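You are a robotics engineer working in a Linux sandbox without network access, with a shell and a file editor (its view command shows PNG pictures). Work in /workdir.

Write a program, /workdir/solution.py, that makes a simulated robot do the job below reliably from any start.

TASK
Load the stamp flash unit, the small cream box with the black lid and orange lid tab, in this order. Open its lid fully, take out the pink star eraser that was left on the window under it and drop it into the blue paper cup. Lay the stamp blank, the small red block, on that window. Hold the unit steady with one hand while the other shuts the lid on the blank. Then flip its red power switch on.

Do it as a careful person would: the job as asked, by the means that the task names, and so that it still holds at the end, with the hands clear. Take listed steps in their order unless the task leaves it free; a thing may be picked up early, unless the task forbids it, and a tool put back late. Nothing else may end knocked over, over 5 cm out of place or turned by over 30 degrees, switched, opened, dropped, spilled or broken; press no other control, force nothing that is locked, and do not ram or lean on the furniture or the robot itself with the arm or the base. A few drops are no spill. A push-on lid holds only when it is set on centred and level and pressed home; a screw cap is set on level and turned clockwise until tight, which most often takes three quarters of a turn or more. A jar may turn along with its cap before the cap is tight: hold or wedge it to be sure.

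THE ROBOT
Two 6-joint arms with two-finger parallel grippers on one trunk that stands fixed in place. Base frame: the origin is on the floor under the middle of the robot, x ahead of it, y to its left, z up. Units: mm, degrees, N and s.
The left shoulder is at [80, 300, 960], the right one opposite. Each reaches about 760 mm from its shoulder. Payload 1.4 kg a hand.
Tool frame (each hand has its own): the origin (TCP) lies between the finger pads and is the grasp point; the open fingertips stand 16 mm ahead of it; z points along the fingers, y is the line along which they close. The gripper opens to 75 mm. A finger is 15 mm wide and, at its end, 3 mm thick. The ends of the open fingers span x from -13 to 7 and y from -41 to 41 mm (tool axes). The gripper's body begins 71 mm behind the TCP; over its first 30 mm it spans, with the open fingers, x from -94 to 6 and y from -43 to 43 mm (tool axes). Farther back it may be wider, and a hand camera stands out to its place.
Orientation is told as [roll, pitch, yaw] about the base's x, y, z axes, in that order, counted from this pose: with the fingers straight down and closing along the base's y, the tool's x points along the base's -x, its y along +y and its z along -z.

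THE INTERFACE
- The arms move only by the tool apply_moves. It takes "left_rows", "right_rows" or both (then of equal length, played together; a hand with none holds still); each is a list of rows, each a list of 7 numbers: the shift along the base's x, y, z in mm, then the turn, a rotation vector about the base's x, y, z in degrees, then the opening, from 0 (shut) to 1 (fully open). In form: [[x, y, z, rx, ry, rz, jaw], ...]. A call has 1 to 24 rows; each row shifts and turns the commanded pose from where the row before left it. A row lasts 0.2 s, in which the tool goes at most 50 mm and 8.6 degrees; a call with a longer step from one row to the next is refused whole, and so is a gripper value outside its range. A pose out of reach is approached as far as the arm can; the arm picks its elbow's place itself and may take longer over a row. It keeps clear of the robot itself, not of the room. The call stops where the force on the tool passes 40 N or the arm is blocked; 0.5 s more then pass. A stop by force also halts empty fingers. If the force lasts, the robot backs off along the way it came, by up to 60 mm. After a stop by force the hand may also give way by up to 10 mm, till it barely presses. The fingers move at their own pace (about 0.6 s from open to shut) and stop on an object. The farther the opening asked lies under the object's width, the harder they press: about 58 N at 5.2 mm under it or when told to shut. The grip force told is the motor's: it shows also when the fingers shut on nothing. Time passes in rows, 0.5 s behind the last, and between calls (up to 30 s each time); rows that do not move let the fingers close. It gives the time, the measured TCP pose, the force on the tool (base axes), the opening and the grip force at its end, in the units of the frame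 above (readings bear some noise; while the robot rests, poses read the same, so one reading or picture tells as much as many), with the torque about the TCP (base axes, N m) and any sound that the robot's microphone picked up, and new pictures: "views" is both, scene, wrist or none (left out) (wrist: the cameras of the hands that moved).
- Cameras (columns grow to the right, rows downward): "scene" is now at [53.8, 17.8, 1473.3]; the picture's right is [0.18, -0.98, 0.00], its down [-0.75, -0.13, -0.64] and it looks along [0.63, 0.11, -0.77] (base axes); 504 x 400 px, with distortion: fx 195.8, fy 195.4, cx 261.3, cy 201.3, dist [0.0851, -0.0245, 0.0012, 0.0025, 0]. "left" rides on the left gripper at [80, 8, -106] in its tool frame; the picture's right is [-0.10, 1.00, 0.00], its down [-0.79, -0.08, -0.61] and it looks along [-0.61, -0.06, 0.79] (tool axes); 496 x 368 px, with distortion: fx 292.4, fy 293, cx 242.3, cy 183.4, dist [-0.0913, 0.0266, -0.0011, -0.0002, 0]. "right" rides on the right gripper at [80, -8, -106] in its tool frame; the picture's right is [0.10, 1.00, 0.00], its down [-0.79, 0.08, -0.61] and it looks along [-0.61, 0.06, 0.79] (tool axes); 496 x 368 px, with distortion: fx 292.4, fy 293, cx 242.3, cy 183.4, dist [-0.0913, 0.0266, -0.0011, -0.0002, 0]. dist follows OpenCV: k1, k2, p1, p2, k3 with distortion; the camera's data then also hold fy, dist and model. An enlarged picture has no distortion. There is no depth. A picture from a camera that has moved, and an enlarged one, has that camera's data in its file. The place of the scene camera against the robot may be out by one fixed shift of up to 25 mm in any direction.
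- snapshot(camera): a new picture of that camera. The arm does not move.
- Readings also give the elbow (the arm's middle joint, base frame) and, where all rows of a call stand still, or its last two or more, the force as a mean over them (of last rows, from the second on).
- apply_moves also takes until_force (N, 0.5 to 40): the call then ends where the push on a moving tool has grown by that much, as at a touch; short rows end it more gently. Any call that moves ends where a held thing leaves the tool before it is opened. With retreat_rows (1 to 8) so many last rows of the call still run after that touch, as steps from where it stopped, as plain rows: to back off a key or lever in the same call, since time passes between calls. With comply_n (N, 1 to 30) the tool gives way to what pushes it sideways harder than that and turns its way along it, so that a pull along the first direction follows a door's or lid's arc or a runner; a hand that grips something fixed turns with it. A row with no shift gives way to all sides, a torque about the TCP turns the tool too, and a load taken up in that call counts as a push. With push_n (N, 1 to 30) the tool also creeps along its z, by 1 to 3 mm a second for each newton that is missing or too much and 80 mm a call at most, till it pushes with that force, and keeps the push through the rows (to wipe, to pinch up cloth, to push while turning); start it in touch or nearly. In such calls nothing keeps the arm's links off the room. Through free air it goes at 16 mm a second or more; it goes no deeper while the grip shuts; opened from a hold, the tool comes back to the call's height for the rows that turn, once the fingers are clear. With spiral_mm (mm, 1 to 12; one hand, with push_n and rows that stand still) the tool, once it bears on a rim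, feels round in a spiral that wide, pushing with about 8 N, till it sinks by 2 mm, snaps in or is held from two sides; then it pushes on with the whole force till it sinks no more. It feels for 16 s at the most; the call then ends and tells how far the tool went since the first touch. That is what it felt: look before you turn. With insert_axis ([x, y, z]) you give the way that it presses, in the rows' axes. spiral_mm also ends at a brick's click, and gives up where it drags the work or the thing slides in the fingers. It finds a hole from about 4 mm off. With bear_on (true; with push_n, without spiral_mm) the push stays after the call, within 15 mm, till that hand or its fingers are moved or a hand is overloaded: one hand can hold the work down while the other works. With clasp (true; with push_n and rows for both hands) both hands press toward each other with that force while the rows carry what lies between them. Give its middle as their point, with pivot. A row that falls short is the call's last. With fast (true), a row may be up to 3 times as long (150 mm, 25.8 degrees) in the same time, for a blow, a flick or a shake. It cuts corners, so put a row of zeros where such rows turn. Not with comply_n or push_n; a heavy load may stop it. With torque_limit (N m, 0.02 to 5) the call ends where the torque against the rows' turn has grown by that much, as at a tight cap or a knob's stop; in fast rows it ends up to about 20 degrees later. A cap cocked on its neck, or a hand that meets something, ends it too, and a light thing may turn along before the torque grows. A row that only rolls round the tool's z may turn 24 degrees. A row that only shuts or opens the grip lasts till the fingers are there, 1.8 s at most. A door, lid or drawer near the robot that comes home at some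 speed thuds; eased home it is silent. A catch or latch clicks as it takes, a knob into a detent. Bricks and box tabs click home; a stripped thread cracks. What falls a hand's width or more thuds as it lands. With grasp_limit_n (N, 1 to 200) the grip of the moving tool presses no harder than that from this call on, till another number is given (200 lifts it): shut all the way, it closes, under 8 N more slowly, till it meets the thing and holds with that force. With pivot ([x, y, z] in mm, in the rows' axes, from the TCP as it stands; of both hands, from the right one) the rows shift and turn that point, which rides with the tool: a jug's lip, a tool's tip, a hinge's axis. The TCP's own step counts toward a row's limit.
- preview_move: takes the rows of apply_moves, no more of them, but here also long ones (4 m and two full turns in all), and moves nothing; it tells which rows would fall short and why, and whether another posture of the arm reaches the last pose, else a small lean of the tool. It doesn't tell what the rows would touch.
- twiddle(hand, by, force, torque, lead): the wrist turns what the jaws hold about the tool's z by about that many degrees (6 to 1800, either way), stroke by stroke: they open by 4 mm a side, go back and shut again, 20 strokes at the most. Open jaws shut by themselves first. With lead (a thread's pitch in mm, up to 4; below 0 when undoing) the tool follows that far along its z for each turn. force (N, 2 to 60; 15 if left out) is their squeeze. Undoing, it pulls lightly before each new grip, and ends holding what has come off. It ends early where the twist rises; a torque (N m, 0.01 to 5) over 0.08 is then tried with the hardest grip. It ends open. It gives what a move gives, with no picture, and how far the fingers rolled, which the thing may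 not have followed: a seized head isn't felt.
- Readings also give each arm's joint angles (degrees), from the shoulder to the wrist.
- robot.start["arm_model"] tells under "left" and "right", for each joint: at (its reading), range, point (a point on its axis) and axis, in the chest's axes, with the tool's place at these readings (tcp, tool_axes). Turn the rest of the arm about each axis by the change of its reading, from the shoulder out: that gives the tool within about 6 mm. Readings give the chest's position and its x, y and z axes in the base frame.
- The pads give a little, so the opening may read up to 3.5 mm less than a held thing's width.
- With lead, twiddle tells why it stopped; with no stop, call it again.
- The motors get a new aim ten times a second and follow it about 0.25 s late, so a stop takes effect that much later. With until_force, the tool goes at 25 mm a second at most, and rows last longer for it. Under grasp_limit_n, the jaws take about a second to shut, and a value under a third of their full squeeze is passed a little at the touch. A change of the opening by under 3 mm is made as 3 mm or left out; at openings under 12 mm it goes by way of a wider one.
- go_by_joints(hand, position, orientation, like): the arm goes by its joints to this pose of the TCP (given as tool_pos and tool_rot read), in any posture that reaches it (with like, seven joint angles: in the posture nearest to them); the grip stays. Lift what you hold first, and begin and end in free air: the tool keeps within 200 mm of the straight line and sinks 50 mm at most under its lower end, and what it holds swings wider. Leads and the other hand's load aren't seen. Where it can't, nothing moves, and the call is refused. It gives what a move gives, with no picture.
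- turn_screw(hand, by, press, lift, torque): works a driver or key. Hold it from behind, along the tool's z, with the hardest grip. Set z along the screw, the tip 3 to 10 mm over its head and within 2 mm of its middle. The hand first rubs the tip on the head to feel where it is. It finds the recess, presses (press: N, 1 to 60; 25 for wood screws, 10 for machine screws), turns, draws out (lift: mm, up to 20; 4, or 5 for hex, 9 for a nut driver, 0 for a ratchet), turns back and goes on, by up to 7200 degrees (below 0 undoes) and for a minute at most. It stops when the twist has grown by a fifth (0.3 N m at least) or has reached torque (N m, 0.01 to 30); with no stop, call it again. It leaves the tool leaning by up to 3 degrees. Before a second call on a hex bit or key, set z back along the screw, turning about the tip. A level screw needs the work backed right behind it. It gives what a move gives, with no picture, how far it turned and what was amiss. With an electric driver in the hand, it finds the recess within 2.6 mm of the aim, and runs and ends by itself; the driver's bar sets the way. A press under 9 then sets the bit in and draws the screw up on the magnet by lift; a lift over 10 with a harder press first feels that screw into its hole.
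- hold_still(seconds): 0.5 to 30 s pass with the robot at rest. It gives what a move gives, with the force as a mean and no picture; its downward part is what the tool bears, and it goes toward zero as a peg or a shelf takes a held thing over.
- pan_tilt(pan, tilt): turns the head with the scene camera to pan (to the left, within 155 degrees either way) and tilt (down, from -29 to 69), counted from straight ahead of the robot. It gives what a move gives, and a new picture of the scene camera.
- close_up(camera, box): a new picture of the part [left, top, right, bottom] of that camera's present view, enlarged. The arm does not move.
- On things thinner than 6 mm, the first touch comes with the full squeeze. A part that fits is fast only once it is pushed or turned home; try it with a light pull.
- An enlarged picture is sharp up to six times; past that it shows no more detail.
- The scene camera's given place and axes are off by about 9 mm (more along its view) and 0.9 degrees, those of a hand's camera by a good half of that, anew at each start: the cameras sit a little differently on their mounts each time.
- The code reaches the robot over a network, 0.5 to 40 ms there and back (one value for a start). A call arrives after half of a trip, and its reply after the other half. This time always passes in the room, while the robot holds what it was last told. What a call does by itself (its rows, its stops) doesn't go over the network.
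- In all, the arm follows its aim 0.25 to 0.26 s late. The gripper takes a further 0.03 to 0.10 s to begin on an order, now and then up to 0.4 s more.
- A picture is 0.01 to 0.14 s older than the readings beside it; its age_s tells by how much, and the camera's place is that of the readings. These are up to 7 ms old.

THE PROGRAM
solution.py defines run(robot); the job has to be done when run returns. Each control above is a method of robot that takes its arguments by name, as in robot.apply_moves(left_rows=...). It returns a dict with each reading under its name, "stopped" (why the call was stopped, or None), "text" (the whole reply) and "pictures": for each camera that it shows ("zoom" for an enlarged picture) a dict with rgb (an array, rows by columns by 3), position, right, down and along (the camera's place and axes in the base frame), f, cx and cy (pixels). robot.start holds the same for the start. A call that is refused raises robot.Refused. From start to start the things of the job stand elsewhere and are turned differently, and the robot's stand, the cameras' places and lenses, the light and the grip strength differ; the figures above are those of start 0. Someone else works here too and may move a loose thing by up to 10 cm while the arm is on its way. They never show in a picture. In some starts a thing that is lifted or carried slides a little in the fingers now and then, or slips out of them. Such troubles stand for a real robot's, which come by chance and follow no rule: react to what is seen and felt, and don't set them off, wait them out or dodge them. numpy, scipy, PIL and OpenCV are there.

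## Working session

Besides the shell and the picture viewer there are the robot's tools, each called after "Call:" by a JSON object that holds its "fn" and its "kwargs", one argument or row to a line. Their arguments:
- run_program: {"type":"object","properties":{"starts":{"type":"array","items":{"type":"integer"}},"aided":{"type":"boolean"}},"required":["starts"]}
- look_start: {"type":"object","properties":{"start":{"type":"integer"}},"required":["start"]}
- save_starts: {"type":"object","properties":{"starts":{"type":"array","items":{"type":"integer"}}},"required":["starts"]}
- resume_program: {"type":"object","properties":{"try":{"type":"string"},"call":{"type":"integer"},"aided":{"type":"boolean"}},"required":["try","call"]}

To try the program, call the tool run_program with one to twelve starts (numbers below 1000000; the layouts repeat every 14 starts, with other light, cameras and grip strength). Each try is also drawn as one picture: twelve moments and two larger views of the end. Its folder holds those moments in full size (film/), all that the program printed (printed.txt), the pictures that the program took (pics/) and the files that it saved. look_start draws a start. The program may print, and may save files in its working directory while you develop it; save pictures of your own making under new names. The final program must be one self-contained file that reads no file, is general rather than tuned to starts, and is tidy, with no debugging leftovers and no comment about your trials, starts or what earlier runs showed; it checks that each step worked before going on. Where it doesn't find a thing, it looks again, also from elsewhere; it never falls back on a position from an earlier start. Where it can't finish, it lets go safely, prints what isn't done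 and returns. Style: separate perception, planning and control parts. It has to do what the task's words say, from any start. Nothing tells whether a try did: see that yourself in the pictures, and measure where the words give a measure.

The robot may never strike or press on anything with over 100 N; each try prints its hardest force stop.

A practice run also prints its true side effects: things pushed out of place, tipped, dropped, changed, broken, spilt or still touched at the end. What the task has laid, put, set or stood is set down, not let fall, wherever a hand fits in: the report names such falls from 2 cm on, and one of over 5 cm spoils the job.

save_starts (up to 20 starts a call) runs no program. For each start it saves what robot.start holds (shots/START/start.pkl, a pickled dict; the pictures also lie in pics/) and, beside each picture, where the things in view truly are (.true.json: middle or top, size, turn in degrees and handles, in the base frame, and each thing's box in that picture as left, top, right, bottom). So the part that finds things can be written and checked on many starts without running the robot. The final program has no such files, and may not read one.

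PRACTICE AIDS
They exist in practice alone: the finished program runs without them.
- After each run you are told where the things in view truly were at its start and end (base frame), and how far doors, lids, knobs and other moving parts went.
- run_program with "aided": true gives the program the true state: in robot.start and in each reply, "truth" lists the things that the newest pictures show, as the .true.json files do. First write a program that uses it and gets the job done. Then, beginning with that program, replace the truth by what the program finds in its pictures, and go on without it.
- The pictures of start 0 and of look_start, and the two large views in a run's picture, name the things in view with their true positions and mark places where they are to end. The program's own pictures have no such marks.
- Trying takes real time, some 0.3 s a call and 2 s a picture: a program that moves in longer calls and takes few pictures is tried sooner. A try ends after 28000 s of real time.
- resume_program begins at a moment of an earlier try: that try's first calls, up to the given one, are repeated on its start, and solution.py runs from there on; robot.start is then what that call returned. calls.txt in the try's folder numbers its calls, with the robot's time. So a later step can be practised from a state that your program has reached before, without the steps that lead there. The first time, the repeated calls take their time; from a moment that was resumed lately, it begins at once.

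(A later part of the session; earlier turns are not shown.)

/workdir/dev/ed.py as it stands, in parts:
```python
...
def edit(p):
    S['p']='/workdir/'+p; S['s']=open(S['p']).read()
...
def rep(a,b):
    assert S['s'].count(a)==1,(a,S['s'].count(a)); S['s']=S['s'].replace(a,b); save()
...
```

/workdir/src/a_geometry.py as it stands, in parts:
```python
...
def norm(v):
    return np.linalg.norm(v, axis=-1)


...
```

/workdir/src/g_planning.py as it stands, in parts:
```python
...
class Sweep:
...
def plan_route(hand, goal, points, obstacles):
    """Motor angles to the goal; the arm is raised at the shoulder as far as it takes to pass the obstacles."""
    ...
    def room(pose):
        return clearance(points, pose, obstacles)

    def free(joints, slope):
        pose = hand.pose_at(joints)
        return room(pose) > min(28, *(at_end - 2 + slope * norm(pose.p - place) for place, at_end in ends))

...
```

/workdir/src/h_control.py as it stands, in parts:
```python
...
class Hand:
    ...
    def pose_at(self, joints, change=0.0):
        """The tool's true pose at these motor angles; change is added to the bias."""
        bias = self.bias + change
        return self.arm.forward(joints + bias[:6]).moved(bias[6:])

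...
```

```bash
cd /workdir; ls; wc -l src/*; cat src/g_planning.py
```

```text
dev
pics
runs
shots
solution.py
src
start0
   91 src/a_geometry.py
  196 src/b_shapes.py
  178 src/c_fitting.py
  209 src/d_finding.py
   71 src/f_arm.py
  285 src/g_planning.py
  275 src/h_control.py
  383 src/i_job.py
 1688 total


# ======================================================================================================
# Planning: poses and routes for the hands
# ======================================================================================================

FULL_GAP = 75.0
FINGERTIP = np.array([6.5, 0.0, 16.0])
FORK_RADIUS, FORK_DEPTH, FORK_GAP = 110.0, 17.0, 25.0  # the fingers on the lid: from its hinge, from its edge, apart
SUPPORTS = ("bench", "body", "window")
Grasp = namedtuple("Grasp", "hand pose width opening release pitch")


@functools.cache
def hand_points(side, gap):
    """Points on the hull of the fingers, the gripper's body, the wrist and the camera (tool frame)."""
    def line(*corners):
        corners = np.array(corners, float)
        return np.vstack([np.linspace(a, b, int(norm(b - a) / 10) + 2) for a, b in zip(corners, corners[1:])])

    def block(low, high):
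        grid = np.stack(np.meshgrid(*(np.linspace(a, b, int((b - a) / 22) + 2) for a, b in zip(low, high))), -1)
        return grid[(np.isclose(grid, low) | np.isclose(grid, high)).any(-1)]

    finger = np.vstack([line((6.5, 24, -72), (6.5, 24, -52), (6.5, 6.5, -10.5), (6.5, 2, 16), (-8.4, 2, 13),
                             (-60, 0, -42), (-70, 0, -72)), line((6.5, 0, 16), (6.5, 0, -72)),
                        line((-8.4, 2, 13), (-60, 17, -45), (-70, 19, -72)),
                        line((6.5, 24, -52), (-60, 17, -45))]) + Y * gap / 2
    camera = np.array([88, 9 * SIDES[side], -117])
    return np.vstack([finger, finger * [1, -1, 1], block((-94, -43, -101), (6, 43, -71)),
                      block((-80, -36, -210), (-8, 36, -123)), block(camera - 14, camera + 14),
                      line((6, 0, -125), camera - Z * 8)])


class Sweep:
    """The room that a moving hand takes up, with a margin."""

    name = "hand"

    def __init__(self, points, margin):
        self.tree, self.margin = cKDTree(points), margin

    def distance(self, points):
        return self.tree.query(points)[0] - self.margin


def clearance(points, pose, obstacles, touching=()):
    """The least distance to the obstacles. The fingers' ends may come near the parts named in touching."""
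    placed, behind = pose.at(points), points[:, 2] < -45
    return min((part.distance(placed[behind] if part.name in touching else placed).min() for part in obstacles),
               default=1000.0)


def effort(hand, pose, points, obstacles, touching=()):
    """How awkward a pose is, from the arm's stretch and the room round the hand; infinite if impossible."""
    room = clearance(points, pose, obstacles, touching)
    joints = hand.joints_for(pose, margin=4) if room > 1 else None
    if joints is None:
        return np.inf
    return max(0, 48 - joints[2]) ** 2 / 25 + max(0, 16 - room) ** 2 / 8


def cheapest(options, what):
    """The choice with the least cost among pairs of a cost and a choice."""
    cost, choice = min(options, key=lambda option: option[0], default=(np.inf, None))
    if not np.isfinite(cost):
        raise Trouble(f"found no way to {what}")
    return choice


def nearest_hand(hands, point):
    return min(hands, key=lambda hand: norm(hand.arm.points[0] - point))


def tilt_of(pose):
    return np.degrees(np.arccos(-pose.R[2, 2]))


def tip_pose(point, azimuth, tilt):
    """The tool pose that puts the fingers' lowest corner at the point."""
    R = pointing(azimuth, tilt)
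    return Pose(point - R @ FINGERTIP, R)


def grip_pose(point, azimuth, tilt):
    """The tool pose whose pads are centred just above the point."""
    return tip_pose(point + turn(Z * azimuth) @ X * np.clip(0.3 * (tilt - 36), -5, 12), azimuth, tilt)


def hover(pose, height=60.0):
    """The pose from which the hand comes down and forward to this one."""
    return pose.moved(Z * height - 0.55 * height * pose.R[:, 2] * [1, 1, 0])


def plan_route(hand, goal, points, obstacles):
    """Motor angles to the goal; the arm is raised at the shoulder as far as it takes to pass the obstacles."""
    start, end = hand.aim, hand.joints_for(goal, margin=0)
    if end is None:
        raise Trouble(f"the {hand.side} hand cannot reach {np.round(goal.p)}")

    def room(pose):
        return clearance(points, pose, obstacles)

    def free(joints, slope):
        pose = hand.pose_at(joints)
        return room(pose) > min(28, *(at_end - 2 + slope * norm(pose.p - place) for place, at_end in ends))

    ends, up = [(pose.p, room(pose)) for pose in (hand.pose_at(start), goal)], -np.eye(6)[1]
    lifts = sorted(itertools.product((0, 2.5, 5, 8, 12, 17, 23), repeat=2), key=sum)
    for slope, (first, last) in itertools.product((0.4, 0.12, 0), lifts):
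        route = [start, start + up * first, end + up * last, end]
        if all(free(joints, slope) for a, b in zip(route, route[1:])
               for joints in np.linspace(a, b, int(np.abs(b - a).max() / 2) + 2)):
            return route[1:]
    raise Trouble(f"found no free way for the {hand.side} hand")


def plan_outlook(hand, bench):
    """A pose well clear of the unit from which the hand's camera sees it."""
    azimuth, points = hand.arm.azimuth(bench.unit.p), hand_points(hand.side, FULL_GAP)
    spot = bench.unit.p + turn(Z * azimuth) @ [-165, 0, 175]
    poses = ((tilt, Pose(spot, pointing(azimuth, tilt))) for tilt in range(35, 71, 5))
    return cheapest(((effort(hand, pose, points, bench.obstacles()) + tilt / 2, pose) for tilt, pose in poses),
                    "look at the unit")


def plan_peek(hand, bench, target, elevation):
    """A pose from which the hand's camera looks down on the target at that angle."""
    azimuth, points, options = hand.arm.azimuth(target), hand_points(hand.side, FULL_GAP), []
    eye = target + turn(Z * azimuth) @ turn(Y * elevation) @ [-270, 0, 0]
    for tilt, roll in itertools.product(range(10, 66, 10), range(-105, 106, 35)):
        R = pointing(azimuth, tilt) @ turn(Z * roll)
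        pose = Pose(eye - R @ hand.mount.p, R)
        right, down, along = (pose @ hand.mount).local(target)
        if abs(right) < 0.7 * along and -0.5 * along < down < -0.1 * along:
            options.append((effort(hand, pose, points, bench.obstacles()) + abs(roll) / 30, pose))
    return cheapest(options, "look from above")


def plan_fork(hands, bench):
    """The hand that swings the lid, and which side edge of the lid (-1 or 1) it takes between its fingers."""
    def cost(hand, edge):
        points = hand_points(hand.side, FORK_GAP)
        return sum(effort(hand, fork_pose(hand, bench.unit, edge, angle, depth), points, bench.obstacles()[:1])
                   for angle in (0, 50, LID_OPEN + 5) for depth in (-45, FORK_DEPTH))

    return cheapest(((cost(hand, edge), (hand, edge)) for hand in hands for edge in (-1, 1)), "reach the lid")


def fork_pose(hand, unit, edge, angle, depth):
    """The fingers astride a side edge of the lid, dipping a little so that the lower one clears the body."""
    lid = lid_frame(unit, angle)
    point = lid.at((edge * (LID_HALF_WIDTH - depth + 8), -FORK_RADIUS, 1.5))
    R = lid.R @ np.array([Y, -edge * Z, -edge * X]).T
    swerve = np.clip(wrap(hand.arm.azimuth(point) - heading(R[:, 2])), -12, 12) * np.sin(np.radians(angle))
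    R = turn(Z * swerve) @ turn(-edge * unit.R[:, 1] * 12 * np.cos(np.radians(angle))) @ R
    return Pose(point - R[:, 2] * 8, R)


def loose_fork_gap(angle):
    """The opening that slips on and off the lid; when it is shut, the body leaves less room under it."""
    return 37.0 if angle < 15 else 46.0


def fork_angle(unit, pose):
    """The angle round the hinge at which the fingers' ends stand."""
    _, back, up = unit.local(pose.at(Z * 8)) - HINGE
    return np.degrees(np.arctan2(up, -back) - 1.5 / FORK_RADIUS)


def plan_hold(hand, bench, other, edge):
    """Where the shut fingers bear on the unit's top, clear of the swinging lid and of the other hand."""
    angles, fork = np.arange(-4, 70, 6), hand_points(other.side, loose_fork_gap(0))
    swept = [fork_pose(other, bench.unit, edge, a, d).at(fork) for a in angles for d in (-45, -15, FORK_DEPTH)]
    moving = [Sweep(np.vstack(swept), 8), *(part for angle in angles[1:8] for part in bench.fixture(angle)[1:3])]
    points, options = hand_points(hand.side, 0), []
    for u, swerve, tilt in itertools.product(range(-64, -43, 4), range(-15, 46, 10), range(45, 76, 5)):
        spot = bench.unit.at((u, -74, UNIT_TOP))
        pose = tip_pose(spot, hand.arm.azimuth(spot) + swerve * -SIDES[hand.side], tilt)
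        room = clearance(points, pose, moving)
        cost = effort(hand, pose, points, bench.obstacles(), SUPPORTS) if room > 2 else np.inf
        options.append((cost - min(room, 25) + (swerve / 25) ** 2 + tilt / 15, pose))
    return cheapest(options, "hold the unit")


def plan_flip(hands, bench):
    """The hand, and its pose with one open finger under the lever and the other above the unit's top."""
    spot, options = bench.unit.at(SWITCH + [0, -18, -24]), []
    obstacles = [part for part in bench.obstacles() if part.name not in ("lever", "plate", "display")]
    for hand, side, swerve, tilt in itertools.product(hands, (-1, 1), range(-30, 31, 6), (62, 65, 68, 71)):
        R = pointing(bench.unit.yaw + 90 + swerve, tilt) @ turn(Z * 90 * side)
        pose = Pose(spot - R @ [-1, -np.sign(R[2, 1]) * FULL_GAP / 2, 9], R)
        cost = sum(effort(hand, at, hand_points(hand.side, FULL_GAP), obstacles, ("body",))
                   for at in (pose, drawn_back(pose, 35)))
        options.append((cost + (swerve / 10) ** 2 + ((tilt - 68) / 4) ** 2, (hand, pose)))
    return cheapest(options, "reach the switch")


def drawn_back(pose, distance):
    return pose.moved(-distance * pose.R[:, 2])


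def grips(thing, cramped):
    """The headings from which a hand can take the thing, with the width between the jaws."""
    if thing.name == "eraser" and thing.upright:
        return [(thing.place.yaw + 90 + angle, 34.0) for angle in range(0, 360, 9 if cramped else 36)]
    extent = np.ptp(thing.rest.at(thing.corners()), axis=0)
    return [(thing.place.yaw + 90 * k, extent[1 - k % 2]) for k in range(4)]


def off_tipping(thing, azimuth):
    """How far the heading is off one from which raising the fingers rolls a fallen thing towards its foot."""
    _, across, up = thing.frame.R.T
    if thing.upright:
        return 0.0
    return wrap(azimuth - heading(up)) if abs(up[2]) < 0.5 else wrap(azimuth - heading(across), 180)


def open_gap(width, cramped=False):
    return min(width + (13 if cramped else 26), FULL_GAP)


def grasp_options(hand, bench, thing, target, pitch, cramped):
    """Grasps with their costs. Cramped ones open the jaws less, take the thing higher up and lie closer together."""
    obstacles, tilts = bench.obstacles(but=thing), np.arange(10, 86, 2.5 if cramped else 5)
    spot = thing.place.p + Z * (2 if thing is bench.eraser and not cramped else 5)

    @functools.cache
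    def arrival(swerve):
        poses = (grip_pose(target + Z * 6, hand.arm.azimuth(target) + swerve, tilt) for tilt in tilts)
        return np.array([effort(hand, pose, hand_points(hand.side, 60), obstacles, (*SUPPORTS, "cup"))
                         for pose in poses])

    for azimuth, width in grips(thing, cramped):
        swerve, off = wrap(azimuth - hand.arm.azimuth(spot)), off_tipping(thing, azimuth)
        if abs(swerve) > 62 or (pitch and abs(off) > 45) or np.isinf(arrival(0)).all():
            continue
        opening = open_gap(width, cramped)
        points = hand_points(hand.side, opening)
        for turned, tilt in itertools.product({0, round(np.clip(off, -45, 45))}, tilts):
            pose, change = grip_pose(spot, azimuth, tilt), np.abs(tilts - tilt - pitch)
            ends = arrival(turned) + np.where(change <= 30, (change / 9) ** 2, np.inf)
            cost = effort(hand, pose, points, obstacles, SUPPORTS) + ends.min()
            if np.isfinite(cost):
                repeats = sum(norm(old.p - pose.p) + 2 * norm(turn_between(old.R, pose.R)) < 25 for old in thing.tried)
                cost += effort(hand, hover(pose), points, obstacles) / 2 + 8 * repeats
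                cost += (swerve / 25) ** 2 + ((tilt - 40) / 15) ** 2 + width / 15 + abs(off - turned) / 6
                release = Pose(target, pointing(hand.arm.azimuth(target) + turned, tilts[ends.argmin()]))
                yield cost, Grasp(hand, pose, width, opening, release, pitch)


def plan_grasp(hands, bench, thing, target, pitch=0):
    """The hand and grasp that take the thing and let it go just above the target, tipped by about pitch.

    A fallen thing that is not tipped is turned on the way, so that it can be tipped next.
    """
    for cramped in (False, True):
        options = [option for hand in hands for option in grasp_options(hand, bench, thing, target, pitch, cramped)]
        if any(np.isfinite(cost) for cost, _ in options):
            break
    return cheapest(options, f"carry the {thing.name} there")


def release_pose(hand, release):
    """The tool pose, turned like release, at which the held thing is centred on that place and just touches it."""
    corners = hand.hold.at(hand.load.corners()) @ release.R.T
    return release.moved(-np.array([*corners[:, :2].mean(0), corners[:, 2].min()]))


def drop_pose(hand, bench, tilt):
    """The lowest tool pose above the cup's rim that leaves the hand room, tilted about as wished."""
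    points, obstacles, options = hand_points(hand.side, 60), bench.obstacles(but=hand.load), []
    for height, change in itertools.product(range(14, 55, 8), range(-10, 31, 5)):
        above = bench.cup.place.at(Z * (CUP_HEIGHT + height))
        pose = release_pose(hand, Pose(above, pointing(hand.arm.azimuth(above), tilt + change)))
        options.append((effort(hand, pose, points, obstacles) + height / 2 + (change / 9) ** 2, pose))
    return cheapest(options, "reach the cup")


def plan_carry(hands, bench, thing, target, stopover, pitch=0):
    """A grasp that brings the thing to the target or else to the stopover, if possible with the hand nearest that."""
    for choice in ((hands, bench, thing, target, pitch), ([nearest_hand(hands, stopover)], bench, thing, stopover)):
        with contextlib.suppress(Trouble):
            return plan_grasp(*choice)
    return plan_grasp(hands, bench, thing, stopover)
```

```bash
cd /workdir; cat src/h_control.py; cat dev/t12.py; cat dev/build.sh; cat dev/ed.py
```

```text
# ======================================================================================================
# Control: the head and the hands
# ======================================================================================================

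GRIP_FORCE = 30.0


class Rig:
    """The link to the robot. It keeps the newest readings and counts the clicks that were heard."""

    def __init__(self, robot):
        self.robot, self.state, self.clicks = robot, robot.start, 0

    def call(self, control, **arguments):
        try:
            reply = getattr(self.robot, control)(**arguments)
        except self.robot.Refused as refusal:
            raise Trouble(f"{control} was refused: {refusal}") from refusal
        if "left_tool_pos" in reply:
            self.state = reply
        self.clicks += "click" in str(reply.get("heard"))
        return reply


class Head:
    """The scene camera. error (a shift and a turn) corrects the pose that is given for it."""

    AIMS = ((0.0, 45.0), (25.0, 38.0), (-25.0, 38.0), (0.0, 60.0))

    def __init__(self, rig):
        self.rig, self.error, self.aim, self.wide = rig, np.zeros(6), None, None

    def corrected(self, view):
        return view.seen_from(view.pose.moved(self.error[:3], self.error[3:]))

    def turn_to(self, aim):
        self.aim, self.wide = aim, View(self.rig.call("pan_tilt", pan=aim[0], tilt=aim[1])["pictures"]["scene"])

    def look(self):
        return self.corrected(View(self.rig.call("snapshot", camera="scene")["pictures"]["scene"]))

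    def enlarge(self, point, radius):
        """An enlarged picture of what lies within the radius round the point."""
        wide = self.corrected(self.wide)
        half = np.clip(radius * wide.focal[0] / wide.pose.local(point)[2], 20, 180) * np.array([1, 0.8])
        middle = np.clip(wide.project(point), half, wide.size - half - 1)
        box = [int(edge) for edge in (*(middle - half), *(middle + half))]
        return self.corrected(View(self.rig.call("close_up", camera="scene", box=box)["pictures"]["zoom"]))

    def find_unit(self):
        """The shut unit's pose, or None. As the unit stands level on the bench, it also levels the camera."""
        for guess in unit_guesses(self.look()):
            found = fit_shut_unit(self.enlarge(guess.at(Z * 60), 230), guess)
            if found:
                self.error = self.error + found[1]
                return found[0]
        return None

    def align(self, bench):
        """Corrects the camera's pose by the unit, after the head has turned."""
        self.error = self.error + fit_camera(self.enlarge(bench.unit.at(Z * 100), 270), bench)


class Hand:
    """One arm, moved in true poses. bias (six joint offsets and a shift) tells these from the readings.

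    aim holds the motor angles at which the arm is meant to stand, command those that the robot was told.
    load is the thing in the fingers and hold its pose in the tool frame.
    """

    BIAS_SPREAD = np.array([1.0, 1.0, 1.5, 2.5, 2.5, 3.0, 16, 16, 10])
    BIAS_DRIFT = np.array([0.2, 0.15, 0.2, 0.3, 0.3, 0.4, 0.7, 0.7, 0.7])

    def __init__(self, rig, side):
        self.rig, self.side, self.arm = rig, side, Arm(rig.state, side)
        self.bias, self.covariance, self.last_fix = np.zeros(9), np.diag(self.BIAS_SPREAD ** 2), self.reading
        self.mount = self.reading.inverse() @ View(rig.state["pictures"][side]).pose
        self.opening, self.parked = FULL_GAP, False
        self.load = self.hold = self.held_gap = self.taken_from = None
        self.anchor(np.zeros(6))

    def read(self, name):
        return np.array(self.rig.state[f"{self.side}_{name}"], float)

    @property
    def reading(self):
        turned = Rotation.from_euler("xyz", self.read("tool_rot"), degrees=True).as_matrix()
        return Pose(self.read("tool_pos"), turned @ FINGERS_DOWN)

    @property
    def joints(self):
        return self.arm.inverse(self.reading, self.read("joint angles")[Arm.JOINTS])[0]

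    @property
    def gap(self):
        return float(self.read("finger_gap"))

    @property
    def pose(self):
        return self.pose_at(self.joints)

    def pose_at(self, joints, change=0.0):
        """The tool's true pose at these motor angles; change is added to the bias."""
        bias = self.bias + change
        return self.arm.forward(joints + bias[:6]).moved(bias[6:])

    def joints_for(self, goal, seed=None, margin=0.0):
        """The motor angles that bring the tool to the goal, or None."""
        seed = self.arm.seed(goal) if seed is None else seed + self.bias[:6]
        joints, miss = self.arm.inverse(goal.moved(-self.bias[6:]), seed)
        joints = joints - self.bias[:6]
        inside = (joints > self.arm.limits[:, 0] + margin).all() and (joints < self.arm.limits[:, 1] - margin).all()
        return joints if miss < 1 and inside and joints[2] > 17 + margin else None

    def reach(self, goal):
        joints = self.joints_for(goal, self.aim)
        if joints is None:
            raise Trouble(f"the {self.side} hand cannot reach {np.round(goal.p)}")
        return joints

    def hull(self):
        """Points on the hand and on what it holds (tool frame)."""
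        points = hand_points(self.side, max(self.gap, self.opening))
        return np.vstack([points, self.hold.at(self.load.corners())]) if self.load else points

    def load_middle(self):
        return (self.pose @ self.hold).at(self.load.corners()).mean(0)

    # ---- moving

    def anchor(self, sense):
        """Aims at where the arm stands. sense tells which way each joint moved last, and so how it trails."""
        self.aim, self.sense, self.trim = self.joints, sense, np.zeros(6)
        self.command = self.aim + self.lead()

    def lead(self):
        """How far the command stays ahead of the aim."""
        return Arm.FRICTION * self.sense + self.trim

    def play(self, rows, **options):
        """Runs rows of shifts and turns; tells why they were cut short, if they were."""
        jaw, stop, self.parked = float(np.clip(self.opening / FULL_GAP, 0, 1)), None, False
        rows = [[*map(float, row), jaw] for row in rows]
        while rows and not stop:
            reply = self.rig.call("apply_moves", **{f"{self.side}_rows": rows[:24]}, **options)
            fell_short = next((key for key in reply if key.startswith(f"{self.side} hand")), None)
            stop, rows = reply["stopped"] or fell_short, rows[24:]
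        if stop:
            self.rig.call("hold_still", seconds=0.8)
            self.anchor(np.zeros(6))
        if self.load and self.gap < 0.6 * self.held_gap:
            name, self.load.place, self.load = self.load.name, None, None
            raise Trouble(f"the {name} slipped out of the fingers")
        return stop

    def drive(self, commands, pace):
        """Takes the command through a list of motor angles, easing in and out, at up to pace mm a row."""
        commands = np.array([self.command, *commands])
        legs = [np.linspace(a, b, 6, endpoint=False) for a, b in zip(commands, commands[1:])]
        fine = np.vstack([*legs, commands[-1]])
        poses = [self.arm.forward(joints) for joints in fine]
        way = np.cumsum([0] + [max(norm(b.p - a.p) / pace, norm(turn_between(a.R, b.R)) / min(6.5, pace / 2.5), 1e-6)
                               for a, b in zip(poses, poses[1:])])
        steps = np.arange(int(np.ceil(way[-1])) + 1)
        speeds = np.minimum(np.minimum(steps, steps[::-1]) + 0.5, 1)
        marks = np.r_[0, np.cumsum(speeds)] / speeds.sum() * way[-1]
        poses = [self.arm.forward(np.array([np.interp(mark, way, angles) for angles in fine.T])) for mark in marks]
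        rows = [np.r_[b.p - a.p, turn_between(a.R, b.R)] for a, b in zip(poses, poses[1:])]
        self.command = commands[-1]
        return self.play(rows + [np.zeros(6)] * 2)

    def follow(self, route, pace):
        """Moves through a list of motor angles, with the command ahead by what friction holds each joint back."""
        commands = []
        for joints in route:
            self.sense = np.clip(self.sense + (joints - self.aim) / 0.15, -1, 1)
            commands += [self.aim + self.lead(), joints + self.lead()]
            self.aim = joints
        return self.drive(commands, pace)

    def expect_no(self, stop):
        if stop:
            raise Trouble(f"the {self.side} hand was stopped: {stop}")

    def travel(self, goal, obstacles):
        self.trim = np.zeros(6)
        self.expect_no(self.follow(plan_route(self, goal, self.hull(), obstacles), 22.0 if self.load else 32.0))
        self.anchor(self.sense)

    def slide(self, goal, pace=9.0):
        """Moves on a straight line."""
        start = self.pose_at(self.aim)
        pieces = int(norm(goal.p - start.p) / 25) + 1
        return self.follow([self.reach(start.towards(goal, (k + 1) / pieces)) for k in range(pieces)], pace)

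    def settle(self, goal, tolerance=1.2):
        """Slides to the goal and takes out what is left of the way (in free air).

        Friction makes a large joint jump when it turns back, so these only go on; the wrist does the rest.
        """
        self.expect_no(self.slide(goal))
        for _ in range(3):
            joints, miss = self.joints, goal.p - self.pose.p
            change = self.arm.correction(joints, miss, self.sense)
            if not tolerance < norm(miss) < 22 or norm(self.pose_at(joints + change).p - goal.p) > norm(miss) - 0.7:
                break
            self.trim = self.trim + change
            self.drive([self.aim + self.lead()], 9.0)
        if norm(self.pose.p - goal.p) > tolerance + 8:
            self.trim = np.zeros(6)
            raise Trouble(f"the {self.side} hand did not get to its place")

    def push(self, pose, force, pace=12.0):
        """Commands the pose, and as much beyond it as makes the soft arm exert the force there."""
        self.aim, self.sense, self.trim = self.reach(pose), np.zeros(6), np.zeros(6)
        command = np.clip(self.aim + self.arm.give(self.aim, force), *(self.arm.limits + [1, -1]).T)
        command[2] = max(command[2], 18)
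        return self.drive([command], pace)

    def set_gap(self, gap, force=GRIP_FORCE):
        self.opening = gap
        self.play([np.zeros(6)], grasp_limit_n=force)
        if abs(self.gap - gap) > 2:
            self.play([np.zeros(6)])

    def note_load(self, thing):
        """Notes that the fingers have shut on the thing, which centres it between them."""
        self.load, self.hold, self.held_gap = thing, self.pose.inverse() @ thing.frame, self.gap
        self.taken_from = Pose(thing.place.p, self.pose.R)
        self.hold.p[1] -= self.hold.at(thing.corners())[:, 1].mean()

    def let_go(self, gap):
        self.load = None
        self.set_gap(gap)

    # ---- seeing

    def snapshot(self):
        return View(self.rig.call("snapshot", camera=self.side)["pictures"][self.side]).seen_from(self.mount)

    def look(self):
        """A picture of the hand's camera, posed in the tool frame, with the fingers masked."""
        view = self.snapshot()
        view.free = beside_hand(view, self.gap)
        return view

    def in_room(self, view):
        return view.seen_from(self.pose @ self.mount)

    def calibrate_mount(self):
        self.mount = fit_mount(self.snapshot(), self.gap)

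    def doubt_bias(self):
        self.covariance = np.diag(self.BIAS_SPREAD ** 2)

    def fix(self, view, parts, spread, accept):
        """Fits the bias and the parameters of parts(x) to the picture. Gives the latter, or None if not accepted."""
        joints = self.joints

        def model(x):
            pose = self.pose_at(joints, x[:9])
            held = blinds(self.load.shape(pose @ self.hold)) if self.load else []
            return view.seen_from(pose @ self.mount), parts(x[9:]) + held

        moved, turned = norm(self.reading.p - self.last_fix.p), norm(turn_between(self.last_fix.R, self.reading.R))
        drift = self.BIAS_DRIFT * (1 + moved / 100 + turned / 50)
        root = np.diag(np.r_[np.zeros(9), spread])
        root[:9, :9] = np.linalg.cholesky(self.covariance + np.diag(drift ** 2))
        fit = Fit(model, root, 60, 4.0)
        if not accept(fit):
            return None
        self.bias, self.covariance, self.last_fix = self.bias + fit.x[:9], fit.covariance[:9, :9], self.reading
        return fit.x[9:]
from t2 import *
L=load('021_start2'); r=R0(); r.start=L[0][2]; job=Job(r); b=job.bench
b.unit=Pose((614,-27.8,881.4),turn(Z*-45)); b.lid=100; b.cup.place=Pose((470,-269.5,881.4)); b.blank.place=Pose((613,-22,961.4),turn(Z*150))
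job.rig.state=L[216][2]; h=job.hands[1]; h.opening=8
job.rig.state=L[205][2]; d=b.unit.at((-49.5,-87.5,96.2))-h.pose.p; h.bias[6:]=d; print(d)
job.rig.state=L[216][2]; h.anchor(np.zeros(6))
goal=Pose((360,-400,1080),pointing(-18,45)); end=h.joints_for(goal); up=-np.eye(6)[1]; ob=b.obstacles(); P=h.hull()
def near(j):
    pl=h.pose_at(j).at(P); k=min(ob,key=lambda o:o.distance(pl).min()); return f'{k.name[:4]}{k.distance(pl).min():.0f}'
print(h.aim,end)
for first in (0,5,12,23):
    route=[h.aim,h.aim+up*first,end]
    print(first,[[near(j) for j in np.linspace(a,c,int(np.abs(c-a).max()/2)+2)][:14] for a,c in zip(route,route[1:])])
#!/bin/bash
cd /workdir
if [ "$1" = final ]; then cat src/[a-z]_*.py > solution.py; else cat src/[a-z]_*.py $1 dev/rec.py > solution.py; fi
python3 -c "import ast;ast.parse(open('/workdir/solution.py').read())" && wc -l solution.py
S={}
def edit(p):
    S['p']='/workdir/'+p; S['s']=open(S['p']).read()
def save(): open(S['p'],'w').write(S['s'])
def rep(a,b):
    assert S['s'].count(a)==1,(a,S['s'].count(a)); S['s']=S['s'].replace(a,b); save()
def between(a,b,new):
    s=S['s']; assert s.count(a)==1,(a,s.count(a)); i=s.index(a); j=s.index(b,i); S['s']=s[:i]+new+s[j:]; save()
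```

```bash
cd /workdir; cat src/i_job.py
```

```text
# ======================================================================================================
# Control: the steps of the job
# ======================================================================================================

ATTEMPTS = 5
HOLD_FORCE, FLIP_FORCE = 8.0, 18.0
LEAD_FORCE = 0.28  # N for each degree by which the command runs ahead of the lid


class Job:
    """Each step begins by looking at how things stand, so that it can be tried again after a mishap."""

    def __init__(self, robot):
        self.rig, self.bench, self.attempt = Rig(robot), Bench(), 0
        self.head, self.hands = Head(self.rig), [Hand(self.rig, side) for side in SIDES]

    # ---- getting about

    def travel(self, hand, goal):
        hand.travel(goal, self.bench.obstacles(but=hand.load) if self.bench.unit else [])

    def park(self, hand):
        if not hand.parked:
            side = SIDES[hand.side]
            self.travel(hand, Pose((360, side * 400, 1080), pointing(side * 18, 45)))
            hand.set_gap(FULL_GAP)
            hand.parked = True

    def clear_hands(self):
        """Puts back what a hand still holds, draws the hands away from what they touch, and parks them."""
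        for hand in self.hands:
            if hand.load:
                self.set_down(hand, hand.taken_from)
            if self.bench.unit and clearance(hand.hull(), hand.pose, self.bench.obstacles()) < 8:
                hand.slide(hand.pose)
                hand.let_go(min(hand.gap + 8, FULL_GAP))
                hand.slide(drawn_back(hand.pose, 55))
            self.park(hand)

    # ---- looking

    def look_round(self, search):
        """Tries the search with the head as it is, then turned other ways."""
        for aim in sorted(Head.AIMS, key=lambda other: other != self.head.aim):
            if aim != self.head.aim:
                self.head.turn_to(aim)
                if self.bench.unit:
                    self.head.align(self.bench)
            if search():
                return True
        return False

    def check_unit(self):
        """Parks the hands and sees where the unit stands, and how far its lid is open."""
        bench, before = self.bench, self.bench.unit
        self.clear_hands()
        angles = (bench.lid, 0, LID_OPEN, *range(12, 90, 15))
        if not self.look_round(lambda: fit_unit(self.head.enlarge(before.at(Z * 110), 280), bench, angles)):
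            raise Trouble("lost sight of the unit")
        if norm(bench.unit.p - before.p) > 5:
            for hand in self.hands:
                hand.doubt_bias()

    def switch_is_on(self):
        self.check_unit()
        if not self.look_round(lambda: fit_lever(self.head.enlarge(self.bench.unit.at(SWITCH), 70), self.bench)):
            raise Trouble("the switch is not seen")
        return self.bench.lever > LEVER_ON - 5

    def seen(self, thing):
        return locate(thing, self.bench, self.head.look(), self.head.enlarge)

    def seen_by(self, hand, thing):
        view = hand.in_room(hand.look())
        return locate(thing, self.bench, view, lambda point, radius: view)

    def find(self, thing):
        """Looks for a loose thing with the head, then with each hand's camera from above the bench."""
        if self.look_round(lambda: self.seen(thing)):
            return
        for hand in self.hands:
            self.orient(hand)
            beside = self.bench.unit.p + [-70, SIDES[hand.side] * 170, 0]
            self.travel(hand, plan_peek(hand, self.bench, beside, 60))
            found = self.seen_by(hand, thing)
            self.park(hand)
            if found:
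                return
        raise Trouble(f"the {thing.name} was not found")

    def sight(self, hand, thing=None):
        """Lets the hand find its true pose, the lid's angle and the thing's place from its own camera."""
        bench, view = self.bench, hand.look()
        if hand.load:
            hand.hold = fit_hold(view, hand.load, hand.hold)
        others = [part for part in bench.loose(but=thing) if not hand.load or hand.load.name not in part.name]

        def parts(x):
            return bench.fixture(bench.lid + x[0]) + blinds(others) + (thing.parts(x[1:]) if thing else [])

        def matches(fit):
            return (thing.share(fit) if thing else max(fit.share(), fit.share(*BOLD_PARTS) - 0.1)) > 0.55

        x = hand.fix(view, parts, [1.5, 4, 4, 4], matches)
        if x is not None:
            bench.lid = bench.lid + x[0]
            if thing:
                thing.place = thing.shifted(x[1:])
        return x is not None

    def orient(self, hand):
        """Shows the hand the unit from a safe distance."""
        self.travel(hand, plan_outlook(hand, self.bench))
        if not self.sight(hand):
            hand.doubt_bias()
            if not self.sight(hand):
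                raise Trouble(f"the {hand.side} hand does not see the unit where it was")

    # ---- loose things

    def take(self, thing, grasp):
        """Picks the thing up. The grasp is planned anew once the hand knows its true pose."""
        hand = grasp.hand
        self.orient(hand)
        grasp = plan_grasp([hand], self.bench, thing, grasp.release.p, grasp.pitch)
        approach = thing.place.inverse() @ grasp.pose
        thing.tried.append(grasp.pose)
        hand.opening = grasp.opening
        self.travel(hand, hover(grasp.pose))
        for height in (60, 28):
            hand.settle(hover(thing.place @ approach, height), 4)
            if not self.sight(hand, thing):
                raise Trouble(f"the {thing.name} is no longer where it was")
        hand.settle((thing.place @ approach).moved(Z * 6))
        hand.slide(thing.place @ approach, 5)
        hand.set_gap(0)
        if not 0.6 * grasp.width < hand.gap < grasp.width + 6:
            raise Trouble(f"the fingers did not close on the {thing.name}")
        hand.note_load(thing)
        thing.tried.clear()
        hand.expect_no(hand.slide(hover(hand.pose_at(hand.aim), 30)))
        return grasp

    def set_down(self, hand, release):
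        """Lowers the held thing until it touches, and lets go."""
        pose = release_pose(hand, release)
        eye_height = (pose @ hand.mount).p[2] - release.p[2]
        self.travel(hand, hover(pose, max(30, 50 - eye_height)))
        self.sight(hand)
        pose = release_pose(hand, release)
        hand.settle(pose.moved(Z * 8), 2)
        hand.slide(pose.moved(Z * -8), 4)
        hand.load.place = Pose(release.p)
        hand.let_go(open_gap(hand.gap))
        hand.slide(hover(pose, 45))

    def move(self, thing, grasp):
        """Carries the thing as planned, and sees how it lies then."""
        self.set_down(grasp.hand, self.take(thing, grasp).release)
        self.clear_hands()
        self.find(thing)

    def drop_in_cup(self, hand, tilt):
        """Lets the held thing go just above the cup's rim, once the hand's camera has seen the cup under it."""
        cup = self.bench.cup
        for _ in range(4):
            pose = drop_pose(hand, self.bench, tilt)
            self.travel(hand, hover(pose, np.interp(tilt_of(pose), (45, 70), (45, 22))))
            if self.sight(hand, cup):
                hand.settle(drop_pose(hand, self.bench, tilt), 3)
                if self.sight(hand, cup) and norm(hand.load_middle()[:2] - cup.place.p[:2]) < 8:
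                    hand.load.place = None
                    hand.let_go(open_gap(hand.gap))
                    hand.slide(hand.pose_at(hand.aim).moved(Z * 30))
                    return
            elif not (self.seen(cup) or self.seen_by(hand, cup)):
                break
        raise Trouble("the cup is no longer where it was")

    def eraser_is_in_cup(self):
        """Looks into the cup with the head and, if that shows nothing, with a hand from above."""
        cup = self.bench.cup
        self.find(cup)
        if pink_in_cup(self.head.enlarge(cup.place.at(Z * 50), 110), cup):
            return True
        hand = nearest_hand(self.hands, cup.place.p)
        self.travel(hand, plan_peek(hand, self.bench, cup.place.at(Z * 30), 70))
        view, seen_cup = hand.in_room(hand.look()), copy.copy(cup)
        fit_thing(view, self.bench, seen_cup, cup.place.p)
        self.park(hand)
        return pink_in_cup(view, seen_cup)

    # ---- the lid

    def fork_lid(self, hand, edge):
        """Slips the fingers astride the lid's side edge."""
        bench = self.bench
        hand.opening = loose_fork_gap(bench.lid)
        self.travel(hand, fork_pose(hand, bench.unit, edge, bench.lid, -40))
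        if not self.sight(hand) and bench.lid < 15:
            raise Trouble("the lid is no longer where it was")
        hand.settle(fork_pose(hand, bench.unit, edge, bench.lid, -12))
        hand.settle(fork_pose(hand, bench.unit, edge, bench.lid, FORK_DEPTH), 3)
        hand.set_gap(FORK_GAP)

    def swing_lid(self, hand, edge, goal, press, watch=lambda: None):
        """Turns the lid to its end and presses it there. The command leads as far as the lid's resistance needs."""
        unit, way = self.bench.unit, 1 if goal else -1
        command, angle, lag = self.bench.lid, self.bench.lid, 0.0
        while way * (command - angle) < 18 / LEAD_FORCE:
            if way * (goal - angle) > 6:
                lag = max(way * (command - angle), 0)
            elif way * (command - goal) >= lag + press / LEAD_FORCE:
                break
            landing = not goal and 0 < angle < 17
            command = min(command - 7, -lag - 9) if landing else command + way * 7
            on_arc = np.clip(np.clip(command, angle - 18, angle + 18), -3, LID_OPEN + 4)
            force = lid_frame(unit, angle).R[:, 2] * (command - on_arc) * LEAD_FORCE
            hand.push(fork_pose(hand, unit, edge, on_arc, FORK_DEPTH), force, 0.7 if landing else 8.0)
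            angle = fork_angle(unit, hand.pose)
            watch()
        self.bench.lid = float(np.clip(angle - 2 * way, 0, LID_OPEN))

    def unfork_lid(self, hand, edge):
        bench = self.bench
        hand.slide(fork_pose(hand, bench.unit, edge, bench.lid, FORK_DEPTH), 12)
        hand.set_gap(loose_fork_gap(bench.lid))
        hand.settle(fork_pose(hand, bench.unit, edge, bench.lid, FORK_DEPTH), 3)
        hand.slide(fork_pose(hand, bench.unit, edge, bench.lid, -40))

    def bear_down(self, hand, pose):
        """Keeps the shut fingers pressed on the unit's top."""
        if hand.read("ft_force")[2] < HOLD_FORCE / 4:
            hand.anchor(np.zeros(6))
            hand.expect_no(hand.push(pose, -Z * HOLD_FORCE, 8.0))
        if norm(hand.pose.p - pose.p) > 14:
            raise Trouble("the holding hand is not on the unit")

    # ---- the steps

    def survey(self):
        """Moves the hands out of the way, and finds the unit, the cup and the blank."""
        for hand in self.hands:
            if hand.pose.p[2] < BENCH_HEIGHT + 80:
                hand.slide(hand.pose.moved(Z * 85), 30)
            self.park(hand)
            hand.calibrate_mount()

        def unit_found():
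            self.bench.unit = self.head.find_unit()
            return self.bench.unit is not None

        if not self.look_round(unit_found):
            raise Trouble("the unit was not found")
        self.bench.eraser.place = self.bench.unit @ Pose(WINDOW)
        self.find(self.bench.cup)
        self.find(self.bench.blank)

    def open_lid(self):
        self.check_unit()
        if self.bench.lid < LID_OPEN - 2.5:
            hand, edge = plan_fork(self.hands, self.bench)
            self.orient(hand)
            self.fork_lid(hand, edge)
            self.swing_lid(hand, edge, LID_OPEN, 2 + 2 * self.attempt)
            self.unfork_lid(hand, edge)
            self.check_unit()
        if self.bench.lid < LID_OPEN - 2.5:
            raise Trouble(f"the lid is open by {self.bench.lid:.0f} degrees only")

    def bin_eraser(self):
        """Drops the eraser into the cup, by way of the unit's top if no one hand reaches both."""
        bench = self.bench
        self.open_lid()
        if self.attempt and not self.seen(bench.eraser) and self.eraser_is_in_cup():
            return
        self.find(bench.cup)
        self.find(bench.eraser)
        mouth, stopover = bench.cup.place.at(Z * (CUP_HEIGHT + 20)), bench.unit.at((-15, -55, UNIT_TOP))
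        grasp = plan_carry(self.hands, bench, bench.eraser, mouth, stopover)
        if np.allclose(grasp.release.p, stopover):
            self.move(bench.eraser, grasp)
            grasp = plan_grasp(self.hands, bench, bench.eraser, mouth)
        self.drop_in_cup(grasp.hand, tilt_of(self.take(bench.eraser, grasp).release))
        self.clear_hands()
        if not self.eraser_is_in_cup():
            raise Trouble("the eraser is not seen in the cup")

    def lay_blank(self):
        """Sets the blank down on the window. If it has fallen over, it is turned and tipped until it lies flat."""
        bench, blank = self.bench, self.bench.blank
        self.open_lid()
        self.find(blank)
        window, stopover = bench.unit.at(WINDOW), bench.unit.p + [-160, 200, 0]
        for _ in range(6):
            self.move(blank, plan_carry(self.hands, bench, blank, window, stopover, 0 if blank.upright else 90))
            if on_window(bench, blank):
                return
        raise Trouble("the blank does not lie flat on the window")

    def shut_lid(self):
        """One hand bears down on the unit's top for as long as the other swings the lid down and presses it home."""
        bench = self.bench
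        self.check_unit()
        if self.attempt and bench.lid > 80 and not (self.seen(bench.blank) and on_window(bench, bench.blank)):
            self.lay_blank()
        hand, edge = plan_fork(self.hands, bench)
        helper, = (other for other in self.hands if other is not hand)
        self.orient(hand)
        self.fork_lid(hand, edge)
        self.orient(helper)
        rest = plan_hold(helper, bench, hand, edge)
        self.travel(helper, hover(rest, 35))
        self.sight(helper)
        helper.set_gap(0)
        helper.settle(rest.moved(Z * 5), 2)
        helper.expect_no(helper.push(rest, -Z * HOLD_FORCE, 8.0))
        self.bear_down(helper, rest)
        if self.attempt < 2 and bench.lid > 80 and self.seen(bench.blank) and not on_window(bench, bench.blank):
            raise Trouble("the blank is no longer on the window")
        self.swing_lid(hand, edge, 0, 5 + 2 * self.attempt, lambda: self.bear_down(helper, rest))
        self.unfork_lid(hand, edge)
        helper.slide(hover(rest, 45), 12)
        self.check_unit()
        if bench.lid > 1.5:
            raise Trouble(f"the lid stands open by {bench.lid:.0f} degrees")

    def switch_on(self):
        """Squeezes the lever up between one finger under it and the other on the unit's top."""
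        if self.switch_is_on():
            return
        self.find(self.bench.cup)
        hand, pose = plan_flip(self.hands, self.bench)
        self.orient(hand)
        self.travel(hand, drawn_back(pose, 50))
        self.sight(hand)
        hand.settle(drawn_back(pose, 28), 3)
        if not self.sight(hand):
            raise Trouble("the switch is no longer where it was")
        hand.settle(pose)
        up, clicks = pose.R[:, 1] * np.sign(pose.R[2, 1]), self.rig.clicks
        for gap in (60, 54, 48, 44, 40):
            if self.rig.clicks == clicks:
                hand.slide(pose.moved(up * (64 - gap) / 2))
                hand.set_gap(gap, FLIP_FORCE + 10 * self.attempt)
        hand.set_gap(FULL_GAP)
        hand.slide(drawn_back(pose.moved(up * 5), 50))
        if not self.switch_is_on():
            raise Trouble("the switch is still off")

    # ---- seeing the steps through

    def carry_out(self, step):
        for self.attempt in range(ATTEMPTS):
            try:
                return step()
            except Trouble as trouble:
                print(f"{step.__name__}: {trouble}")
                if self.attempt == ATTEMPTS - 1:
                    raise

    def give_up(self):
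        try:
            self.carry_out(self.clear_hands)
        except Trouble:
            print("The hands could not be parked.")


def run(robot):
    job = Job(robot)
    steps = [("find the things", job.survey), ("open the lid", job.open_lid),
             ("drop the eraser into the cup", job.bin_eraser), ("lay the blank on the window", job.lay_blank),
             ("shut the lid", job.shut_lid), ("switch the unit on", job.switch_on)]
    for index, (_, step) in enumerate(steps):
        try:
            job.carry_out(step)
        except Exception as error:
            print(f"Giving up ({error}). Not done: " + "; ".join(name for name, _ in steps[index:]))
            job.give_up()
            return
    print("Done: the eraser is in the cup, the blank lies under the shut lid, and the unit is on.")
```

```bash
cd /workdir/dev; cat > /tmp/e.py <<'EOF'
from ed import *
edit('src/g_planning.py')
rep('''    def free(joints, slope):
        pose = hand.pose_at(joints)
        return room(pose) > min(28, *(at_end - 2 + slope * norm(pose.p - place) for place, at_end in ends))
''','''    def free(joints, margin, slope):
        pose = hand.pose_at(joints)
        return room(pose) > min(margin, *(at_end - 2 + slope * norm(pose.p - place) for place, at_end in ends))
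''')
rep('''    for slope, (first, last) in itertools.product((0.4, 0.12, 0), lifts):
        route = [start, start + up * first, end + up * last, end]
        if all(free(joints, slope) for a, b in zip(route, route[1:])
''','''    for demand, (first, last) in itertools.product(ROUTE_DEMANDS, lifts):
        route = [start, start + up * first, end + up * last, end]
        if all(free(joints, *demand) for a, b in zip(route, route[1:])
''')
rep('''SUPPORTS = (''','''ROUTE_DEMANDS = ((28, 0.4), (28, 0.12), (28, 0), (20, 0), (12, 0), (5, 0))  # room; its growth from a narrow end
SUPPORTS = (''')
EOF
PYTHONPATH=. python3 /tmp/e.py; cat t2.py | head -20; cat e_rare.py; cat >> t12.py <<'EOF'
import time; t=time.time(); print(plan_route(h,goal,P,ob), time.time()-t)
EOF
./build.sh; python3 t12.py
```

```text
from lib import *
import time
LAY={0:(670,100,503,-138,491,156,-154),1:(670,-100,570,-331,581,103,90),2:(620,-50,476,-292,477,172,-12),3:(720,50,603,-145,631,254,91),4:(720,50,567,-211,595,232,-72),5:(620,-100,473,-353,479,183,119),6:(670,-100,510,-348,534,76,-30),7:(670,-50,564,-260,598,137,-36),8:(720,50,587,-159,540,217,-143),9:(620,50,502,-200,435,272,107),10:(620,-50,468,-240,444,141,136),11:(670,-50,542,-242,579,131,-49),12:(670,-100,475,-279,573,177,-47),13:(620,50,510,-179,492,313,101)}
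class R0: pass
def setup(s):
    r=R0(); r.start=pickle.load(open(f'/workdir/shots/{s}/start.pkl','rb')); job=Job(r); b=job.bench; l=LAY[s]
    b.unit=Pose((l[0],l[1],880),turn(Z*-45)); b.cup.place=Pose((l[2],l[3],880)); b.blank.place=Pose((l[4],l[5],880),turn(Z*l[6])); b.eraser.place=Pose((l[0]+1.6,l[1]+2.2,960),turn(Z*36))
    return job,b
def d(h,p,b,gap=60,but=None,t=SUPPORTS): return f'{h.side[0]} t{tilt_of(p):.0f} sw{wrap(heading(p.R[:,2])-h.arm.azimuth(p.p)):.0f} j3={h.joints_for(p)[2]:.0f} c{clearance(hand_points(h.side,gap),p,b.obstacles(but),t):.0f}'
def tr(f):
    try: return f()
    except Trouble as e: return str(e)
def one(s):
    job,b=setup(s); H=job.hands; t0=time.time(); out=[]
    h,edge=plan_fork(H,b); out.append(f'fork {h.side[0]}{edge} j3 {[round(h.joints_for(fork_pose(h,b.unit,edge,a,17))[2]) for a in (0,104)]}'); b.lid=100
    def g(th,tg):
        G=plan_grasp(H,b,th,tg); return f'{th.name} {d(G.hand,G.pose,b,open_gap(G.width),th)} w{G.width:.0f} rel{tilt_of(G.release):.0f}'
    out.append(tr(lambda:g(b.eraser,b.cup.place.at(Z*90)))); b.eraser.place=None; out.append(tr(lambda:g(b.blank,b.unit.at(WINDOW))))
    b.blank.place=Pose(b.unit.at(WINDOW))
    def hold():


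# experiment: force the rare paths
_cnt={'relay':0,'cup':0,'win':0,'in_shut':False}
_pc=plan_carry
def plan_carry(hands,bench,thing,target,stopover,pitch=0):
    if thing.name=='eraser' and not _cnt['relay']:
        _cnt['relay']=1; return plan_grasp([nearest_hand(hands,stopover)],bench,thing,stopover)
    return _pc(hands,bench,thing,target,stopover,pitch)
_drop0=Job.drop_in_cup
def drop_in_cup(self,hand,tilt):
    if not _cnt['cup']:
        _cnt['cup']=1; self.travel(hand,hover(drop_pose(hand,self.bench,tilt),40)); raise Trouble('fake cup loss')
    return _drop0(self,hand,tilt)
Job.drop_in_cup=drop_in_cup
_ow=on_window
def on_window(b,t):
    if _cnt['in_shut'] and _cnt['win']<2:
        _cnt['win']+=1; return False
    return _ow(b,t)
_shut0=Job.shut_lid
def shut_lid(self):
    _cnt['in_shut']=True; return _shut0(self)
Job.shut_lid=shut_lid
FLIP_FORCE=2.0
1763 solution.py
[-8.6 20.9  0.9]
[  9.3   9.9 126.4 -29.3  47.7 -10.4] [-22.6 -15.5 104.2  46.5  86.8  -3.2]
0 [['benc26', 'benc26'], ['benc26', 'cup28', 'cup25', 'cup21', 'cup17', 'cup15', 'cup15', 'cup17', 'cup18', 'cup22', 'cup27', 'cup33', 'cup40', 'cup47']]
5 [['benc26', 'cup29', 'cup29', 'cup29'], ['cup29', 'cup27', 'cup24', 'cup21', 'cup18', 'cup17', 'cup18', 'cup21', 'cup24', 'cup29', 'cup35', 'cup41', 'cup48', 'cup55']]
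12 [['benc26', 'cup29', 'cup29', 'cup29', 'cup28', 'cup31', 'cup37', 'cup45'], ['cup45', 'cup44', 'cup42', 'cup42', 'cup42', 'cup43', 'cup45', 'cup47', 'cup50', 'cup53', 'cup57', 'cup62', 'cup67', 'cup73']]
23 [['benc26', 'cup29', 'cup29', 'cup28', 'cup29', 'cup34', 'cup42', 'cup52', 'cup62', 'cup73', 'cup84', 'cup96', 'cup107'], ['cup107', 'cup106', 'cup105', 'cup103', 'cup101', 'cup100', 'cup100', 'cup100', 'cup100', 'cup101', 'cup102', 'cup104', 'cup106', 'cup109']]
[array([  9.3,  -2.1, 126.4, -29.3,  47.7, -10.4]), array([-22.6, -15.5, 104.2,  46.5,  86.8,  -3.2]), array([-22.6, -15.5, 104.2,  46.5,  86.8,  -3.2])] 0.07343697547912598
```

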